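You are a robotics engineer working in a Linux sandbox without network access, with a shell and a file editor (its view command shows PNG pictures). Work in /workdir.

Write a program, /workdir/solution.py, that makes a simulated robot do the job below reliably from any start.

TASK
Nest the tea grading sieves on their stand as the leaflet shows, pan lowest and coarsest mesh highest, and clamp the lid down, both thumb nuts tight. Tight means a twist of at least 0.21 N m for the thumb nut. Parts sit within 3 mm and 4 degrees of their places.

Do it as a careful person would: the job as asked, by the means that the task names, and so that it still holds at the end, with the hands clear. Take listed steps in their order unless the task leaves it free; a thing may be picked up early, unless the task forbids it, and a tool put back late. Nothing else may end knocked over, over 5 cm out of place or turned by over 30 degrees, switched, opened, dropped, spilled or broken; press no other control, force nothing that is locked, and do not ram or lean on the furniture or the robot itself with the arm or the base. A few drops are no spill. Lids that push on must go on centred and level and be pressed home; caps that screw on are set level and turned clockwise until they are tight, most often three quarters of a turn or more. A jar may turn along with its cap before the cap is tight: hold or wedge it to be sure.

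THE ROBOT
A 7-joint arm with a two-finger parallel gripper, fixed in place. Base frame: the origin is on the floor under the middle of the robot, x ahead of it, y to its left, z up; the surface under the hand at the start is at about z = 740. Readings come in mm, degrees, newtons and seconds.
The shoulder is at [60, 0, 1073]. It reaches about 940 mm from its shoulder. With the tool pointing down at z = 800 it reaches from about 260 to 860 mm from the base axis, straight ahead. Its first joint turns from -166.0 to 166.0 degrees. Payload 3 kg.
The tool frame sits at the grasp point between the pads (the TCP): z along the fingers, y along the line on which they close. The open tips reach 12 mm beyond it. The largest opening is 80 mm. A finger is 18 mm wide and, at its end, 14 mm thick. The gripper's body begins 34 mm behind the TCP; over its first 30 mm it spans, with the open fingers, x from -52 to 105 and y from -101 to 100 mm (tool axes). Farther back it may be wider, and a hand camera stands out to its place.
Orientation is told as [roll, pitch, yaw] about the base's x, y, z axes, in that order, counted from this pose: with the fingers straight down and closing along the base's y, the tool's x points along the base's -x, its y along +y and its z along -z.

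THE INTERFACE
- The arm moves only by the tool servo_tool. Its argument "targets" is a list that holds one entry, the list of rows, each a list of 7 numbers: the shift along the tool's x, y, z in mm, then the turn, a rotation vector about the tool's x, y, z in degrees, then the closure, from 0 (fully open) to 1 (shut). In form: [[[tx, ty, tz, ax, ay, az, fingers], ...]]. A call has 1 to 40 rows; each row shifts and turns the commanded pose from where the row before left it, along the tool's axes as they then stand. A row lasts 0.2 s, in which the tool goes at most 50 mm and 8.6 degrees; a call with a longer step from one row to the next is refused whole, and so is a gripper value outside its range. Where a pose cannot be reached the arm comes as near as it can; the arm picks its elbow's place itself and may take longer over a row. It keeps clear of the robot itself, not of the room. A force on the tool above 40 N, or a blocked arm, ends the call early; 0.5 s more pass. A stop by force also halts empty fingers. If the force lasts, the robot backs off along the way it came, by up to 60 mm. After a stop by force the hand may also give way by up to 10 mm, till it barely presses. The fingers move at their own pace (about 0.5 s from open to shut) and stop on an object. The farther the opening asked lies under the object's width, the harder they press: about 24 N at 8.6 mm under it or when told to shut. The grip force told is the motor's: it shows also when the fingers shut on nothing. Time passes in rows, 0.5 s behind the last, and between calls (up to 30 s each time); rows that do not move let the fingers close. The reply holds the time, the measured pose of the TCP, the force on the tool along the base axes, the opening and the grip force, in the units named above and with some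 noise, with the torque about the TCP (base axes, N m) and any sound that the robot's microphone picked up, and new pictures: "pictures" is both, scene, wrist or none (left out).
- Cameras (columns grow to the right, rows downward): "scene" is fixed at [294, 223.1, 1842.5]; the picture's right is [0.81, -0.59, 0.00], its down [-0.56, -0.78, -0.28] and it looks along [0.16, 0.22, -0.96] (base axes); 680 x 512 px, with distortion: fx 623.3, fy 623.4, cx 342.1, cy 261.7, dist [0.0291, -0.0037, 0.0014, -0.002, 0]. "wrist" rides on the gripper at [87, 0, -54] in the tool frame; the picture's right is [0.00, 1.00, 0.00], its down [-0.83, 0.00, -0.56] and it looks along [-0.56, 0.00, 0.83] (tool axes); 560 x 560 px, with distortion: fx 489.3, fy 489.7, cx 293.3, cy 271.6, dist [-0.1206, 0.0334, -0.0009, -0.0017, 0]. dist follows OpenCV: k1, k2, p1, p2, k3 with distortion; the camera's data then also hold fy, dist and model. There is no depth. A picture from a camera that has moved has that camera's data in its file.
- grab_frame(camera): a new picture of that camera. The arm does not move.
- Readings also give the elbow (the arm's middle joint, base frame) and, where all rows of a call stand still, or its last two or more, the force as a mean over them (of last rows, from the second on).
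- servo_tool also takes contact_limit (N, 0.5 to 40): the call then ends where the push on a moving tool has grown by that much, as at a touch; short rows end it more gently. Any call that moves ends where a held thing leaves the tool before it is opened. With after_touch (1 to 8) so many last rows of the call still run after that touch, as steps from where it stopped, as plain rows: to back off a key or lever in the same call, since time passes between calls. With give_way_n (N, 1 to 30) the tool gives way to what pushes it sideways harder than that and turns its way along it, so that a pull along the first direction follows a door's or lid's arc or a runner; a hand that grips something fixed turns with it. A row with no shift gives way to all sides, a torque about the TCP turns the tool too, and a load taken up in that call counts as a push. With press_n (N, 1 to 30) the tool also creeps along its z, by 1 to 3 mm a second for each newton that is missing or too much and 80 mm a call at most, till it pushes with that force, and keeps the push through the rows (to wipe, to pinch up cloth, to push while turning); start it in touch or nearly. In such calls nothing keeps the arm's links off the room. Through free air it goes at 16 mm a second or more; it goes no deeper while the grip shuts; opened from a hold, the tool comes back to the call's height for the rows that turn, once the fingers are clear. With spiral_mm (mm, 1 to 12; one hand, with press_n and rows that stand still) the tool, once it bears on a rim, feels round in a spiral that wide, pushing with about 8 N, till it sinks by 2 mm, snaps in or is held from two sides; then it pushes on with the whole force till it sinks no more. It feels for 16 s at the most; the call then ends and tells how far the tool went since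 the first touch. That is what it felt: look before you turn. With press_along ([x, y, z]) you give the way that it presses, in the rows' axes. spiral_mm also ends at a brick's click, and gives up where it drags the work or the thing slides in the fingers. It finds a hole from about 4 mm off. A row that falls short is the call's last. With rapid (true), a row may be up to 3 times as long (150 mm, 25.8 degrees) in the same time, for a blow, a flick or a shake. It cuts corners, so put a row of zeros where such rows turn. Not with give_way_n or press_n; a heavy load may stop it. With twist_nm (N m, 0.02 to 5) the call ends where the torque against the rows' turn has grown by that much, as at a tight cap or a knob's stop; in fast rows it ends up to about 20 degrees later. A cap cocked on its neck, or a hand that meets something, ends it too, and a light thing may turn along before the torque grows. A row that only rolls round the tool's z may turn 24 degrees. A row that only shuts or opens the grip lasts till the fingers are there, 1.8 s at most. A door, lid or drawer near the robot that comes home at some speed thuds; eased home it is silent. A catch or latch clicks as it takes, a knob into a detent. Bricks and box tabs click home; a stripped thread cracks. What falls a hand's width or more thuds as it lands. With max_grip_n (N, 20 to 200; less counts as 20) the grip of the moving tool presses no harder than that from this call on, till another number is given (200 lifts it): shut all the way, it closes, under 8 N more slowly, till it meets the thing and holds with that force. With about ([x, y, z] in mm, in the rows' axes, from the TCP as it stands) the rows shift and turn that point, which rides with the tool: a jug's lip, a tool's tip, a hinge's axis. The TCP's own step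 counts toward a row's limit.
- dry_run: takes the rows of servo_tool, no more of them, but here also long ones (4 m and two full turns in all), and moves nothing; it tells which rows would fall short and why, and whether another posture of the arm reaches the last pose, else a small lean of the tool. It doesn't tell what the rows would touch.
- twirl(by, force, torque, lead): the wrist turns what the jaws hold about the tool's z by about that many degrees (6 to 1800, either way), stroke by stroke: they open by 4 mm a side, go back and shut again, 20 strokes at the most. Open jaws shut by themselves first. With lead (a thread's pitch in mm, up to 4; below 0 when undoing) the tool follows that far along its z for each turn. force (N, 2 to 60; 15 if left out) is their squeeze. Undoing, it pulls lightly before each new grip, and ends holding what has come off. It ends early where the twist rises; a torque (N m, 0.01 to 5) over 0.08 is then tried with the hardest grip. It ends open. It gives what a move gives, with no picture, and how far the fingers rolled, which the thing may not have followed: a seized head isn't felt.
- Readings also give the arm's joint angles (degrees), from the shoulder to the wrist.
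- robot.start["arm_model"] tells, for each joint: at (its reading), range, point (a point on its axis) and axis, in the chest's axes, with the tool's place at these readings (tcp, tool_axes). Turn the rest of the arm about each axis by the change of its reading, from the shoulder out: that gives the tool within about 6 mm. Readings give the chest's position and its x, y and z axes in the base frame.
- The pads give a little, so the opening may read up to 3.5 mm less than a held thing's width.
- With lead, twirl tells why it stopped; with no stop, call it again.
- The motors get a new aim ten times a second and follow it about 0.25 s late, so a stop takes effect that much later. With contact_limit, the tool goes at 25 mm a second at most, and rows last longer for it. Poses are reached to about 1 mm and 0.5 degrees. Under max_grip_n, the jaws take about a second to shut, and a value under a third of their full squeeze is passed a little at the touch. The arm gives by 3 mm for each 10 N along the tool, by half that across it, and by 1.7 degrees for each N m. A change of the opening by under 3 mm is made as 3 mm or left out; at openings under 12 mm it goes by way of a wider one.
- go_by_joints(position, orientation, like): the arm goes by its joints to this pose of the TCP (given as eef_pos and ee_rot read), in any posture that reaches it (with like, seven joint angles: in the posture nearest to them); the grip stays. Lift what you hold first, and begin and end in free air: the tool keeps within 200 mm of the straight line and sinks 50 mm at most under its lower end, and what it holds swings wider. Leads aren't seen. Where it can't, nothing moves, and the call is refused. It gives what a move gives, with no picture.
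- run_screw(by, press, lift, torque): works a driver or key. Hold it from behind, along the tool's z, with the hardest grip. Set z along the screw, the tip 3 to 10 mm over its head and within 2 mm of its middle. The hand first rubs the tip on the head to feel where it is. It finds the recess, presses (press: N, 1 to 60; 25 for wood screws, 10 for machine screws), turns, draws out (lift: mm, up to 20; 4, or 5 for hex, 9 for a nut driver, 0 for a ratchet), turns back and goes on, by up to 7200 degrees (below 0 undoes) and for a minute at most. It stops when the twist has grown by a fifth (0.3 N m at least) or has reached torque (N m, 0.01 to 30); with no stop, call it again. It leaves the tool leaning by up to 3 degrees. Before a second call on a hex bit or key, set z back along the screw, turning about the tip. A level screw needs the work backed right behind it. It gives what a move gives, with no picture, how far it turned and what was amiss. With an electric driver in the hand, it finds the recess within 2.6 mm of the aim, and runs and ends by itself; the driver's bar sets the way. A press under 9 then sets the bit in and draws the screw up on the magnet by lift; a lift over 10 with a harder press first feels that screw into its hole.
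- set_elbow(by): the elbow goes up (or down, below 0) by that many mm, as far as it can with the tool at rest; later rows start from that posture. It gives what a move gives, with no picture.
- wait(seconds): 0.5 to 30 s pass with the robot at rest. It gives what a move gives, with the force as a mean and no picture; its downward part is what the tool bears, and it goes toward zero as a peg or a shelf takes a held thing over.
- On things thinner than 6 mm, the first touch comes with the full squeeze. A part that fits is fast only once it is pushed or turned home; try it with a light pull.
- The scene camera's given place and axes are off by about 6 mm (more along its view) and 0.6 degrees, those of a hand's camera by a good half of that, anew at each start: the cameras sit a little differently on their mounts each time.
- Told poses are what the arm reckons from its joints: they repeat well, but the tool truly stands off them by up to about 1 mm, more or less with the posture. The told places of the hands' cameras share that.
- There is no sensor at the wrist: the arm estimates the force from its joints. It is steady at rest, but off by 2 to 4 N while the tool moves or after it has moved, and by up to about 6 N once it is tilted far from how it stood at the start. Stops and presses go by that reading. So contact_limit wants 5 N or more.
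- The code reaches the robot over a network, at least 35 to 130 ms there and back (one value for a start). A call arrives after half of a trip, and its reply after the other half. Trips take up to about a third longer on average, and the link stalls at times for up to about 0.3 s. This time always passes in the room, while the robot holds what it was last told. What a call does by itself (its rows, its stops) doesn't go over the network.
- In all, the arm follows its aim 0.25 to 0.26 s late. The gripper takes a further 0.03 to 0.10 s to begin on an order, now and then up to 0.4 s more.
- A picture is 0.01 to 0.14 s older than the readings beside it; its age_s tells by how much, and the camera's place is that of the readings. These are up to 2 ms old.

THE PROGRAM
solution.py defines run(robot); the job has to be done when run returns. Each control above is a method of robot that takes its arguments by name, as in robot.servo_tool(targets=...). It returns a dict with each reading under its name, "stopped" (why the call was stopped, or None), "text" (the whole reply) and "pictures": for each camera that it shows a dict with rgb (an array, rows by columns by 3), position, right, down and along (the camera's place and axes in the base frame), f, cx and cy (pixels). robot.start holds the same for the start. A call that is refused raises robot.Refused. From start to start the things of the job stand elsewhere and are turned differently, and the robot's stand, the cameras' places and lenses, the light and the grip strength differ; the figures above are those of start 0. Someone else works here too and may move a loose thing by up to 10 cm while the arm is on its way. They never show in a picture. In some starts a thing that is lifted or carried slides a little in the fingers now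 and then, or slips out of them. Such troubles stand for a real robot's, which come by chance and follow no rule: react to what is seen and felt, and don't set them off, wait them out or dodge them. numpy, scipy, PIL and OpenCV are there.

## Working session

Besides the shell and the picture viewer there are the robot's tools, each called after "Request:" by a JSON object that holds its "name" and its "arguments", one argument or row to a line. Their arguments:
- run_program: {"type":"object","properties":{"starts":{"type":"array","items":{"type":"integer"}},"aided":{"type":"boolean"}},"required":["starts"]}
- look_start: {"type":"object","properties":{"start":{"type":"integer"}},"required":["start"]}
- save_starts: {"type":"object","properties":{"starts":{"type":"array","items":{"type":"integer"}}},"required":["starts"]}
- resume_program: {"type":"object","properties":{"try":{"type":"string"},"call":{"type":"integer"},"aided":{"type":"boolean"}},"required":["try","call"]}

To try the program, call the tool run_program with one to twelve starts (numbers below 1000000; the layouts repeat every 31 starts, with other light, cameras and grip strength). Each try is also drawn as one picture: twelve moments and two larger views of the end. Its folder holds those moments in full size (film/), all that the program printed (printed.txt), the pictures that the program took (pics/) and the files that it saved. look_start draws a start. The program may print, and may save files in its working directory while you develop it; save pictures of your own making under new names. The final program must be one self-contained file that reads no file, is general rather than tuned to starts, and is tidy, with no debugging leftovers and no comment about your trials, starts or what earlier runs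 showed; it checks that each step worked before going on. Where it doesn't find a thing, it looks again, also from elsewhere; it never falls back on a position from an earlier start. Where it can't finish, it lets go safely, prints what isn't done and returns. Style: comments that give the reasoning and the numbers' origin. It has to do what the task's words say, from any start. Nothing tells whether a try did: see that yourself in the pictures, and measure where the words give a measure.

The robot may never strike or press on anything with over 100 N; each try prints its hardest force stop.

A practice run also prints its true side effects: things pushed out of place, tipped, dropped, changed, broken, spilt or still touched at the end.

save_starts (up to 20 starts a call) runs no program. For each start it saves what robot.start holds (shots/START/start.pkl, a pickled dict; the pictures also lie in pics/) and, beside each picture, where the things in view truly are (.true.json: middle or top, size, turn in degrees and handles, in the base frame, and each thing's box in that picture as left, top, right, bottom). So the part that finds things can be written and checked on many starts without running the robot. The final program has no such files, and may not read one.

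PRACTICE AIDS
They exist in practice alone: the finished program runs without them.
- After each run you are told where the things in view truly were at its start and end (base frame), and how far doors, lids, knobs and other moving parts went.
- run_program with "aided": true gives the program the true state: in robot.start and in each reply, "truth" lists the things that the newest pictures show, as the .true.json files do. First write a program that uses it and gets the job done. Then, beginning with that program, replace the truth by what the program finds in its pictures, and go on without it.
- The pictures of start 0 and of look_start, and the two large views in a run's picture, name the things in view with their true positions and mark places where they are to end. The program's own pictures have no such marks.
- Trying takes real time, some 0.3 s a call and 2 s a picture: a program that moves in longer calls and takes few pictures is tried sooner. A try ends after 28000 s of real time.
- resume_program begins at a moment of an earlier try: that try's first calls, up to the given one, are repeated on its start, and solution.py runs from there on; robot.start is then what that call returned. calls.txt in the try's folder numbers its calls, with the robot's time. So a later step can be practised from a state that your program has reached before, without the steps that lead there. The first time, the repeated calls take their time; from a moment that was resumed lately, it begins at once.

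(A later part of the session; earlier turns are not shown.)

```bash
cd /workdir && ls && wc -l src/*.py && cat src/a_base.py src/b_arm.py
```

```text
TODO.txt
b1.txt
b2.txt
build.py
bundle.py
cal.pkl
cal1.0.pkl
cal2.2.pkl
camlib.py
data.py
dbg1.py
dbg2.py
dbg3.py
dev_stub.py
e1.py
e2.py
e3.py
e4.py
e5.py
e6.py
e7.py
e_fit_tags.bak
lib0.py
lib1.py
off.py
offplan.py
pics
runs
sheet.py
shots
solution.py
src
st1.py
start0
summary.py
t_cal.py
t_col.py
t_det.py
t_eyes.py
t_hue.py
t_leaf.py
t_obs.py
t_post.py
t_prof.py
t_show.py
t_w.py
tr.py
v
  138 src/a_base.py
  151 src/b_arm.py
  281 src/c_plan.py
  233 src/d_see.py
  181 src/e_fit.py
  192 src/f_eyes.py
  219 src/g_job.py
 1395 total
"""Nest the tea sieves on their stand, put the lid and the clamp bar on, and tighten both thumb nuts.

Lengths are in mm, angles in degrees and forces in N, in the base frame unless a name says otherwise.
"""
import itertools

import cv2
import numpy as np
from scipy.spatial.transform import Rotation

# ----------------------------------------------------------------------------------------------
# The kit. Sizes are those of the parts, measured in close pictures; heights count from a part's foot.
# ----------------------------------------------------------------------------------------------
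TABLE = 740.0                                # the work surface, as the robot's description gives it
# The leaflet's order. The bands read 1, 1.4, 2, 2.8 and 4 mm, so the coarsest mesh ends highest.
STACK = ("pan", "blue sieve", "green sieve", "yellow sieve", "orange sieve", "red sieve", "lid")
RING_RADIUS, RING_INSIDE, RING_HEIGHT, RIM_BEVEL = 52.0, 48.6, 32.0, 2.0
SKIRT = 8.0                                  # the narrower foot that enters the ring below
PITCH = RING_HEIGHT - SKIRT                  # what each nested ring adds to the stack
WALL_RADIUS = (RING_RADIUS + RING_INSIDE) / 2
OUTER_BAND, INNER_BAND = (11.0, 27.0), (17.0, 26.0)    # the heights of a sieve's coloured bands
LID_PLATE, LID_HEIGHT, KNOB_RADIUS = 11.0, 27.0, 20.8
BAR_LENGTH, BAR_WIDTH, BAR_HEIGHT, BAR_HOLE = 196.0, 28.0, 10.0, 5.3
REST_LENGTH, REST_WIDTH, REST_HEIGHT = 100.0, 40.0, 13.0
NUT_RADIUS, NUT_BOSS, NUT_HEIGHT, NUT_HOLE = 16.0, 6.4, 17.0, 4.3
PLATE_LENGTH, PLATE_WIDTH, PLATE_HEIGHT = 210.0, 136.0, 16.0
POST_OFFSET, POST_RADIUS, POST_SHOULDER = 80.0, 7.5, 188.0
SEAT_RADIUS, SEAT_TOP = 55.8, 23.0           # the ring on the plate that takes the pan
STUD_RADIUS, STUD_TIP, STUD_TOP, THREAD_PITCH = 4.0, 2.8, 219.0, 1.25
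LEAFLET_WIDTH, LEAFLET_LENGTH, LEAFLET_LEAN = 422.0, 300.0, 60.0

UP = np.array([0.0, 0.0, 1.0])
TOOL_DOWN = np.diag([-1.0, 1.0, -1.0])       # the tool's axes at roll = pitch = yaw = 0


class Trouble(Exception):
    """A step did not work out; the caller may look again and repeat it."""


# ----------------------------------------------------------------------------------------------
# Geometry
# ----------------------------------------------------------------------------------------------
def turn(axis, angle):
    return Rotation.from_rotvec(np.asarray(axis, float) * angle, degrees=True).as_matrix()


def heading(angle):
    return np.array([np.cos(np.radians(angle)), np.sin(np.radians(angle)), 0.0])


def bearing(vector):
    return float(np.degrees(np.arctan2(vector[1], vector[0])))


def wrap(angle, period=360.0):
    return (angle + period / 2) % period - period / 2


def gap(a, b):
    """The distance between two points as seen from above."""
    return float(np.hypot(a[0] - b[0], a[1] - b[1]))


def at_height(point, z):
    return np.array([point[0], point[1], z], float)


def circle(radius, z, count=36):
    a = np.linspace(0, 2 * np.pi, count, endpoint=False)
    return np.c_[radius * np.cos(a), radius * np.sin(a), np.full(count, float(z))]


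def grid(*axes):
    return np.stack(np.meshgrid(*axes, indexing="ij"), -1).reshape(-1, len(axes)).astype(float)


class Pose:
    """A place p and axes R (columns). `a @ b` is b, given in a's frame, in a's parent frame."""

    def __init__(self, p, R=None):
        self.p = np.array(p, float)
        self.R = np.eye(3) if R is None else np.array(R, float)

    def __matmul__(self, other):
        return Pose(self.p + self.R @ other.p, self.R @ other.R)

    def inverse(self):
        return Pose(-self.R.T @ self.p, self.R.T)

    def apply(self, points):
        return np.asarray(points, float) @ self.R.T + self.p

    def local(self, points):
        return (np.asarray(points, float) - self.p) @ self.R

    def shifted(self, by):
        return Pose(self.p + by, self.R)

    def at(self, z):
        return Pose(at_height(self.p, z), self.R)

    def nudged(self, six):
        """Shifted by six[:3] and turned by the rotation vector six[3:], both in its own axes."""
        return self @ Pose(six[:3], turn(six[3:], 1.0))

    def angle_to(self, other):
        return float(np.degrees(Rotation.from_matrix(self.R.T @ other.R).magnitude()))

    def towards(self, other, share):
        vector = Rotation.from_matrix(self.R.T @ other.R).as_rotvec(degrees=True)
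        return Pose(self.p + share * (other.p - self.p), self.R @ turn(vector, share))

    @property
    def yaw(self):
        """The turn about the vertical, for a part and for the tool alike."""
        return bearing(self.R[:, 1]) - 90.0

    @property
    def tilt(self):
        return float(np.degrees(np.arccos(min(1.0, abs(self.R[2, 2])))))


def upright(point, yaw=0.0):
    return Pose(point, turn(UP, yaw))


def tool_down(point, yaw):
    return Pose(point, turn(UP, yaw) @ TOOL_DOWN)


def steps(poses, shift, angle):
    """The poses that cut the way through `poses` into steps of at most this shift and angle."""
    out = []
    for a, b in zip(poses, poses[1:]):
        count = int(np.ceil(max(np.linalg.norm(b.p - a.p) / shift, a.angle_to(b) / angle, 1e-6)))
        out += [a.towards(b, (i + 1) / count) for i in range(count)]
    return out


# ----------------------------------------------------------------------------------------------
# The arm
# ----------------------------------------------------------------------------------------------
class Kinematics:
    """The arm's chain as robot.start describes it, always solved with the elbow straight up."""

    def __init__(self, start):
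        model = start["arm_model"]
        chest = Pose(start["chest position"], np.array(start["chest axes"]).T)
        self.zero = np.array(model["at"], float)
        self.limits = np.array(model["range"], float)
        self.points = chest.apply(model["point"])
        self.axes = np.array(model["axis"]) @ chest.R.T
        self.axes /= np.linalg.norm(self.axes, axis=1)[:, None]
        self.tool = chest @ Pose(model["tcp"], Rotation.from_matrix(np.array(model["tool_axes"]).T).as_matrix())
        self.shoulder = self.points[1]

    def forward(self, angles):
        """The tool's pose, and a point on each joint's axis with that axis."""
        turns = Rotation.from_rotvec(self.axes * (angles - self.zero)[:, None], degrees=True).as_matrix()
        R, p = np.eye(3), np.zeros(3)
        points, axes = np.empty((7, 3)), np.empty((7, 3))
        for i in range(7):
            points[i], axes[i] = R @ self.points[i] + p, R @ self.axes[i]
            R = R @ turns[i]
            p = points[i] - R @ self.points[i]
        return Pose(p, R) @ self.tool, points, axes

    def azimuth(self, point):
        return bearing(point - self.shoulder)

    def wrist(self, pose):
        """The wrist's centre: 210 mm up the tool, then 88 mm square to that towards the shoulder."""
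        top = pose.p - 210.0 * pose.R[:, 2]
        back = at_height(self.shoulder - top, 0.0)
        back -= (back @ pose.R[:, 2]) * pose.R[:, 2]
        return top + 88.0 * back / np.linalg.norm(back)

    def stretch(self, pose):
        """From the shoulder to the wrist's centre: 719 mm with the arm straight."""
        return float(np.linalg.norm(self.wrist(pose) - self.shoulder))

    def roll(self, pose):
        """About what the last joint reads at this pose."""
        middle = self.limits[6].mean()
        return middle + wrap(self.azimuth(pose.p) - pose.yaw - middle)

    def within_reach(self, pose):
        """A quick test. Under 225 mm of stretch the elbow is folded to its stop."""
        return 225.0 < self.stretch(pose) < 712.0 and abs(self.roll(pose) - self.limits[6].mean()) < 156.0

    def inverse(self, pose):
        """The joint angles of this pose with the third joint at 0, or None."""
        angles = np.array([self.azimuth(pose.p), 25.0, 0.0, 115.0, 0.0, 40.0, self.roll(pose)])
        free = [0, 1, 3, 4, 5, 6]
        for _ in range(40):
            tool, points, axes = self.forward(angles)
            # 300 mm of shift weigh as much as one radian of turn.
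            error = np.r_[(pose.p - tool.p) / 300.0, Rotation.from_matrix(pose.R @ tool.R.T).as_rotvec()]
            if np.linalg.norm(error) < 1e-3:
                inside = (angles > self.limits[:, 0] + 2).all() and (angles < self.limits[:, 1] - 2).all()
                return angles if inside else None
            J = np.vstack([np.cross(axes, tool.p - points).T / 300.0, axes.T])[:, free]
            step = np.degrees(np.linalg.solve(J.T @ J + 1e-4 * np.eye(6), J.T @ error))
            angles[free] += step * min(1.0, 20.0 / np.abs(step).max())
        return None


class Arm:
    """Moves by absolute poses. servo_tool takes steps from the commanded pose, so that is kept as `aim`."""

    SPEED = 110.0    # mm/s. The stop by force comes 0.25 s late; at this pace a collision stays under 100 N.
    TOUCH = 6.0      # N. The force reading wanders by up to 4 N while the tool moves.

    def __init__(self, robot):
        self.robot = robot
        self.kin = Kinematics(robot.start)
        self.closure = 0.0
        self.read(robot.start)
        self.aim = self.pose

    def read(self, reply):
        self.reply = reply
        self.pose = Pose(reply["eef_pos"],
                         Rotation.from_euler("xyz", reply["ee_rot"], degrees=True).as_matrix() @ TOOL_DOWN)
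        self.width = float(reply["width"])
        return reply

    def miss(self, goal):
        return float(np.linalg.norm(self.pose.p - goal.p))

    def send(self, poses, **options):
        """One servo_tool call, a row for each pose. Returns why it stopped, or None."""
        rows = []
        for a, b in zip([self.aim] + poses, poses):
            step = a.inverse() @ b
            vector = Rotation.from_matrix(step.R).as_rotvec(degrees=True)
            rows.append([float(v) for v in (*step.p, *vector, self.closure)])
        stopped = self.read(self.robot.servo_tool(targets=[rows], **options))["stopped"]
        # A stop, a press or a row that falls short leaves the commanded pose where the tool is.
        lost = stopped or "press_n" in options or self.miss(poses[-1]) > 3.0 or self.pose.angle_to(poses[-1]) > 1.5
        self.aim = self.pose if lost else poses[-1]
        return stopped

    def move(self, *goals, speed=SPEED):
        """Straight lines through free air; raises Trouble where the tool does not arrive."""
        poses = steps([self.aim, *goals], speed * 0.2, 8.0)
        for first in range(0, len(poses), 40):
            part = poses[first:first + 40]
            stopped = self.send(part)
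            if stopped:
                raise Trouble(stopped)
            if self.miss(part[-1]) > 8.0:
                raise Trouble("the arm fell short of a pose")

    def settle(self, goal, tolerance=0.45):
        """Move, then take out what friction in the joints has left over (up to 1 mm)."""
        self.move(goal, speed=60.0)
        for _ in range(3):
            if gap(self.pose.p, goal.p) < tolerance and self.pose.angle_to(goal) < 0.4:
                break
            share = self.pose.towards(goal, 0.8)
            self.move(self.aim @ (self.pose.inverse() @ share))

    def feel(self, by):
        """Shift slowly and stop at a touch. Returns whether there was one."""
        stopped = self.send(steps([self.aim, self.aim.shifted(by)], 3.0, 8.0)[:40], contact_limit=self.TOUCH)
        if stopped and "force" not in stopped:
            raise Trouble(stopped)
        return bool(stopped)

    def jump(self, goal):
        """Go by the joints, high over the work. This also puts the elbow back up: it wanders in servo rows."""
        angles = self.kin.inverse(goal)
        if angles is None:
            raise Trouble("a pose is out of reach")
        rpy = Rotation.from_matrix(goal.R @ TOOL_DOWN).as_euler("xyz", degrees=True)
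        try:
            reply = self.robot.go_by_joints(position=goal.p.tolist(), orientation=rpy.tolist(), like=angles.tolist())
        except self.robot.Refused as refusal:
            raise Trouble(str(refusal))
        self.read(reply)
        self.aim = goal if self.miss(goal) < 3.0 else self.pose
        if reply["stopped"] or self.miss(goal) > 8.0:
            raise Trouble(reply["stopped"] or "the arm fell short of a pose")

    def jaws(self, opening):
        self.closure = float(np.clip(1.0 - opening / 80.0, 0.0, 1.0))
        self.send([self.aim] * 2)
```

```bash
cd /workdir && cat src/c_plan.py
```

```text
# ----------------------------------------------------------------------------------------------
# Room to move: the hand is a set of boxes and capsules, what stands about is a cloud of balls
# ----------------------------------------------------------------------------------------------
# (x, y and z ranges in the tool's axes), from the robot's description and pictures of the hand.
HAND_BOXES = np.array([
    [[-24, 24], [-104, 104], [-62, -34]],      # the body, thinner at its lower end
    [[-35, 35], [-104, 104], [-152, -62]],     # the body, and the grip on the last link
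    [[-53, -20], [-19, 19], [-98, -34]],       # the box on its back
    [[70, 112], [-17, 17], [-86, -39]],        # the camera
    [[30, 80], [-8, 8], [-112, -62]],          # the camera's stalk
], float)
HAND_CORNERS = np.vstack([grid(*box) for box in HAND_BOXES])
HIGH = TABLE + 330.0    # travel by the joints may sink 50 mm; the tips then still clear the 260 mm leaflet

# Half the width, half the length and the height of each kind of part.
SIZES = {
    "pan": (RING_RADIUS, RING_RADIUS, RING_HEIGHT),
    "sieve": (RING_RADIUS, RING_RADIUS, RING_HEIGHT),
    "lid": (RING_RADIUS, RING_RADIUS, LID_HEIGHT),
    "nut": (NUT_RADIUS, NUT_RADIUS, NUT_HEIGHT),
    "bar": (BAR_WIDTH / 2, BAR_LENGTH / 2, BAR_HEIGHT),
    "rest": (REST_WIDTH / 2, REST_LENGTH / 2, REST_HEIGHT),
}


def box_distance(points, boxes):
    """The least distance from each point to the boxes, below 0 inside one."""
    out = np.abs(points[:, None] - boxes.mean(2)) - (boxes[..., 1] - boxes[..., 0]) / 2
    return (np.linalg.norm(np.maximum(out, 0), axis=2) + np.minimum(out.max(2), 0)).min(1)


def line_distance(points, a, b):
    share = np.clip((points - a) @ (b - a) / ((b - a) @ (b - a)), 0, 1)
    return np.linalg.norm(points - a - share[:, None] * (b - a), axis=1)


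def balls(points, radius):
    return np.c_[points, np.full(len(points), float(radius))]


def board(along, across):
    """Points of the leaflet in its own frame, from their places on the leaning sheet."""
    return grid(along, across, [0]) @ turn([0, 1, 0], -LEAFLET_LEAN).T


class Part:
    """A loose thing. Its pose has the origin under its middle, z up, and y along a bar."""

    def __init__(self, kind, pose):
        self.kind = kind
        self.name = kind        # a sieve's name gains its colour once that has been seen
        self.pose = pose
        self.placed = False

    def outline(self):
        """Points on its edges and its top, in its own frame."""
        x, y, top = SIZES[self.kind]
        if self.kind in ("bar", "rest"):
            return grid(np.linspace(-x, x, 3), np.linspace(-y, y, int(y / 5)), [0, top])
        if self.kind == "lid":
            return np.vstack([circle(x, LID_PLATE), circle(36, LID_PLATE, 18), circle(KNOB_RADIUS, top, 14)])
        return np.vstack([circle(x, top, int(x)), circle(x, top / 3, int(x)), circle(x / 2, top, 8)])

    def distance(self, points):
        """From points given in its own frame to its hull."""
        x, y, top = SIZES[self.kind]
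        if self.kind in ("bar", "rest"):
            return box_distance(points, np.array([[[-x, x], [-y, y], [0, top]]]))
        out = np.c_[np.hypot(points[:, 0], points[:, 1]) - x, np.abs(points[:, 2] - top / 2) - top / 2]
        return np.linalg.norm(np.maximum(out, 0), axis=1) + np.minimum(out.max(1), 0)

    def overlaps(self, other):
        """Whether the two would stand in the same place, so that one must be a wrong or an old sighting."""
        if "rest" in (self.kind, other.kind):
            return False
        return gap(self.pose.p, other.pose.p) < max(SIZES[self.kind][0], SIZES[other.kind][0], 25.0) + 5.0

    def shown(self, view):
        """The share of its outline that a picture shows."""
        return view.inside(view.project(self.pose.apply(self.outline())), 2.0).mean()


class Grip:
    """A way to hold a part: the tool's pose, the part's pose in the tool, and the opening on the way there."""

    def __init__(self, pose, held, opening, cost):
        self.pose, self.held, self.opening, self.cost = pose, held, opening, cost


class Room:
    """What is known to stand on the table, and the plans that keep the arm clear of it."""

    def __init__(self, kin):
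        self.kin = kin
        self.stand = None      # origin under the seat's middle, x away from the robot, y through the posts
        self.leaflet = None    # origin in the middle of its lower edge, x towards its back
        self.parts = []

    def seat(self, level):
        """The foot of the part at this level of the stack: the pan's is 0, the lid's 6."""
        return self.stand.shifted(UP * (PLATE_HEIGHT + level * PITCH))

    def stud(self, side):
        """The top of the left (1) or the right (-1) stud."""
        return self.stand @ Pose([0.0, side * POST_OFFSET, STUD_TOP])

    def cloud(self, without=None):
        """Everything but one part. The bar's rest is left out with it: the fingers stay above the rest."""
        found = [balls(part.pose.apply(part.outline()), 1.0) for part in self.parts
                 if part is not without and not (part.kind == "rest" and without and without.kind == "bar")]
        plate = grid(np.linspace(-1, 1, 12) * PLATE_WIDTH / 2, np.linspace(-1, 1, 18) * PLATE_LENGTH / 2,
                     [PLATE_HEIGHT])
        posts = grid([0], [-POST_OFFSET, POST_OFFSET], np.arange(POST_SHOULDER - POST_RADIUS, PLATE_HEIGHT, -7))
        studs = grid([0], [-POST_OFFSET, POST_OFFSET], np.arange(STUD_TOP - STUD_RADIUS, POST_SHOULDER, -5))
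        found += [balls(self.stand.apply(plate), 0.0), balls(self.stand.apply(posts), POST_RADIUS),
                  balls(self.stand.apply(studs), STUD_RADIUS)]
        if self.leaflet is not None:
            sheet = board(np.linspace(0, LEAFLET_LENGTH, 17), np.linspace(-1, 1, 22) * LEAFLET_WIDTH / 2)
            found.append(balls(self.leaflet.apply(sheet), 12.0))    # its place is known to about a centimetre
        return np.vstack(found)

    def clearance(self, pose, opening, cloud, load=None):
        """The least gap between the cloud and the hand, the wrist and the load (a part and its pose in the tool)."""
        least = pose.apply(HAND_CORNERS)[:, 2].min() - TABLE
        cloud = cloud[np.hypot(*(cloud[:, :2] - pose.p[:2]).T) < 330.0]
        if not len(cloud):
            return least
        points = cloud[:, :3]
        # A finger is 18 by 14 mm at its end and 27 mm thick at its root.
        fingers = [[[-10, 10], sorted([s * opening / 2, s * (opening / 2 + thick)]), z]
                   for s in (-1, 1) for thick, z in ((14, [-7, 12]), (27, [-34, -7]))]
        gaps = box_distance(pose.local(points), np.vstack([HAND_BOXES, fingers]))
        # The last two links stand along the tool. The forearm's fork passes the wrist's centre on the left.
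        wrist = self.kin.wrist(pose)
        left = heading(self.kin.azimuth(wrist) + 90.0)
        back = self.kin.shoulder + UP * 150.0 - wrist
        for a, b, radius in ((pose.apply([0, 0, -150]), pose.apply([0, 0, -250]), 48.0),
                             (pose.apply([0, 0, -210]), wrist, 55.0),
                             (wrist, wrist + 75.0 * left, 62.0),
                             (wrist + 40.0 * left, wrist + 0.4 * back, 62.0)):
            gaps = np.minimum(gaps, line_distance(points, a, b) - radius)
        if load is not None:
            part, held = load
            gaps = np.minimum(gaps, part.distance((pose @ held).local(points)))
        return min(least, float((gaps - cloud[:, 3]).min()))

    def way_clearance(self, poses, opening, cloud, load=None, needed=-np.inf):
        """The least clearance along a way; gives up as soon as that is under what is needed."""
        least = np.inf
        for pose in poses[:1] + steps(poses, 14.0, 7.0):
            if not self.kin.within_reach(pose):
                return -np.inf
            least = min(least, self.clearance(pose, opening, cloud, load))
            if least < needed:
                break
        return least

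    def above(self, pose, z):
        """The pose at another height, drawn in or out where that would be beyond the arm's reach."""
        stretch, outward = self.kin.stretch(pose), heading(self.kin.azimuth(pose.p))
        pose = pose.at(z)
        for _ in range(120):
            if self.kin.stretch(pose) > np.clip(stretch, 700.0, 710.0):
                pose = pose.shifted(-3.0 * outward)
            elif self.kin.stretch(pose) < np.clip(stretch, 227.0, 245.0):
                pose = pose.shifted(3.0 * outward)
            else:
                break
        return pose

    def column(self, pose):
        """The way up from a pose to the height of travel."""
        heights = [z for z in pose.p[2] + np.array([40.0, 90.0, 140.0, 220.0]) if z < HIGH - 5.0]
        return [pose] + [self.above(pose, z) for z in heights + [max(HIGH, pose.p[2])]]

    def best(self, options, cloud, needed=3.0, ample=14.0):
        """The option with the least cost, counting a lack of room as one, that can be reached from above."""
        choice, lowest = None, np.inf
        for grip in sorted(options, key=lambda option: option.cost):
            if grip.cost >= lowest:
                break
            way = self.column(grip.pose)
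            enough = max(needed, ample - (lowest - grip.cost))
            room = self.way_clearance(way, grip.opening, cloud, needed=enough)
            if room >= enough and all(self.kin.inverse(pose) is not None for pose in (way[0], way[-1])):
                choice, lowest = grip, grip.cost + max(0.0, ample - room)
        return choice

    def strain(self, pose):
        """A cost for poses near the ends of the elbow's or the last joint's range, where the arm follows badly."""
        stretch = self.kin.stretch(pose)
        return (0.3 * max(0.0, stretch - 690.0, 260.0 - stretch)
                + 0.2 * max(0.0, abs(self.kin.roll(pose) - self.kin.limits[6].mean()) - 135.0))

    def ring_grips(self, part):
        """A ring is wider than the jaws, so one finger goes inside and they pinch its wall.

        Where an upright tool cannot get at it, the tool leans away from the ring's middle. The pads then tip
        the ring up until its wall lies flat on them, so it sits in the hand just the same.
        """
        outward = self.kin.azimuth(part.pose.p) - part.pose.yaw
        for swing, side, lean in itertools.product(range(-180, 180, 10), (-1, 1), (0, 6, 11, 16, 21)):
            inward = heading(outward + swing)
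            # The pads are 17 mm tall, so they lie on the wall with the TCP 8 mm under the rim. A leaning tool
            # grips higher, to keep the hand's low end off the neighbours.
            depth = 8.0 if lean < 11 else 6.0
            square = tool_down(at_height(-WALL_RADIUS * inward, RING_HEIGHT - depth), outward + swing + 90.0 * side)
            pose = part.pose @ Pose(square.p, turn(np.cross(inward, UP), lean) @ square.R)
            # Rings are let down by their near wall, so a like grip saves turning on the way.
            twist = abs(self.kin.roll(pose) + 90.0 * side)
            yield Grip(pose, square.inverse(), 22.0, 0.5 * lean + 0.03 * twist + self.strain(pose))

    def round_grips(self, part, height, opening, roll):
        """From above on a knob or a nut, best with the last joint at `roll`.

        A lean is about the line on which the jaws close, so the part stays upright on the table as they shut.
        """
        outward = self.kin.azimuth(part.pose.p) - part.pose.yaw
        for swing, lean in itertools.product(range(-180, 180, 15), (0, 10, -10, 20, -20, 30, -30)):
            square = tool_down([0, 0, height + 0.12 * abs(lean)], outward + swing)
            grip = Pose(square.p, square.R @ turn([0, 1, 0], lean))
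            pose = part.pose @ grip
            yield Grip(pose, grip.inverse(), opening,
                       (8.0 + 0.5 * abs(lean)) * bool(lean) + 0.03 * abs(self.kin.roll(pose) - roll)
                       + self.strain(pose))

    def bar_grips(self, part, offsets):
        """Across the bar, the tips 1.5 mm over its underside, so that it can be set on a flat top.

        An offset is towards the camera, which then has the nearer hole in full view.
        """
        for (rank, offset), side in itertools.product(enumerate(offsets), (-1, 1)):
            square = tool_down([0, 0, 13.5], 90.0 * side)
            grip = Pose(square.p + offset * square.R[:, 0], square.R)
            pose = part.pose @ grip
            twist = abs(abs(self.kin.roll(pose)) - 90.0)
            yield Grip(pose, grip.inverse(), 46.0, rank + 0.01 * twist + self.strain(pose))

    def placings(self, part, held, foot, roll, opening):
        """The tool poses that put a held part on this foot, best with the last joint at `roll`."""
        for yaw in range(0, 360, 180 if part.kind == "bar" else 5):
            pose = foot @ upright([0, 0, 0], yaw) @ held.inverse()
            # Rings are let down by their near wall: the far one is harder to reach and close to the leaflet.
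            if part.kind not in ("pan", "sieve") or self.stand.local(pose.p)[0] < -40.0:
                yield Grip(pose, held, opening, 0.02 * abs(self.kin.roll(pose) - roll) + self.strain(pose))

    def carry(self, start, goal, part, held, opening):
        """A way for a held part from one pose in free air to another.

        It stays as low as the neighbours allow, so that a part that slips has the least way to fall, and
        rises only in front of its goal. Where no low way is free it goes over the posts.
        """
        cloud, load = self.cloud(part), (part, held)
        needed = min(8.0, min(self.clearance(p, opening, cloud, load) for p in (start, goal)) - 0.5)

        def route(*corners):
            # The last joint cannot go all the way round, so the turn is shared out by that joint's angle.
            points = np.vstack([np.linspace(a, b, 3)[1:] for a, b in zip(corners, corners[1:])])
            run = np.cumsum([gap(a, b) for a, b in zip([corners[0], *points], points)])
            rolls = np.interp(run, [0.0, max(run[-1], 1.0)], [self.kin.roll(start), self.kin.roll(goal)])
            poses = [tool_down(point, self.kin.azimuth(point) - roll) for point, roll in zip(points, rolls)]
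            return poses[:-1]

        low = max(start.p[2], TABLE + RING_HEIGHT + 12.0 + max(held.p[2], 12.0))
        top = max(low, goal.p[2])
        first, last = [start, self.above(start, low)], [self.above(goal, top), goal]
        ways = [[start, self.above(start, top)] + last] if gap(start.p, goal.p) < 60.0 else []
        back = -self.stand.R[:, 0] if gap(goal.p, self.stand.p) < 110.0 else np.zeros(3)
        detours = [self.stand.apply([x, y, low - TABLE]) for x in (-150, -220, -290) for y in (-300, -200, 200, 300)]
        for distance, detour in itertools.product((130.0, 170.0), [None] + detours):
            front = goal.shifted(back * distance).at(low)
            middle = (first[-1].p + front.p) / 2 if detour is None else detour
            ways.append(first + route(first[-1].p, middle, front.p) + [front, front.at(top)] + last)
        ways.sort(key=lambda way: sum(np.linalg.norm(a.p - b.p) for a, b in zip(way, way[1:])))
        up, down = self.column(start), self.column(goal)
        ways.append(up + route(up[-1].p, (up[-1].p + down[-1].p) / 2, down[-1].p) + down[::-1])
        for way in ways:
            if self.way_clearance(way, opening, cloud, load, needed) >= needed:
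                return way
        raise Trouble(f"there is no free way for the {part.name}")
```

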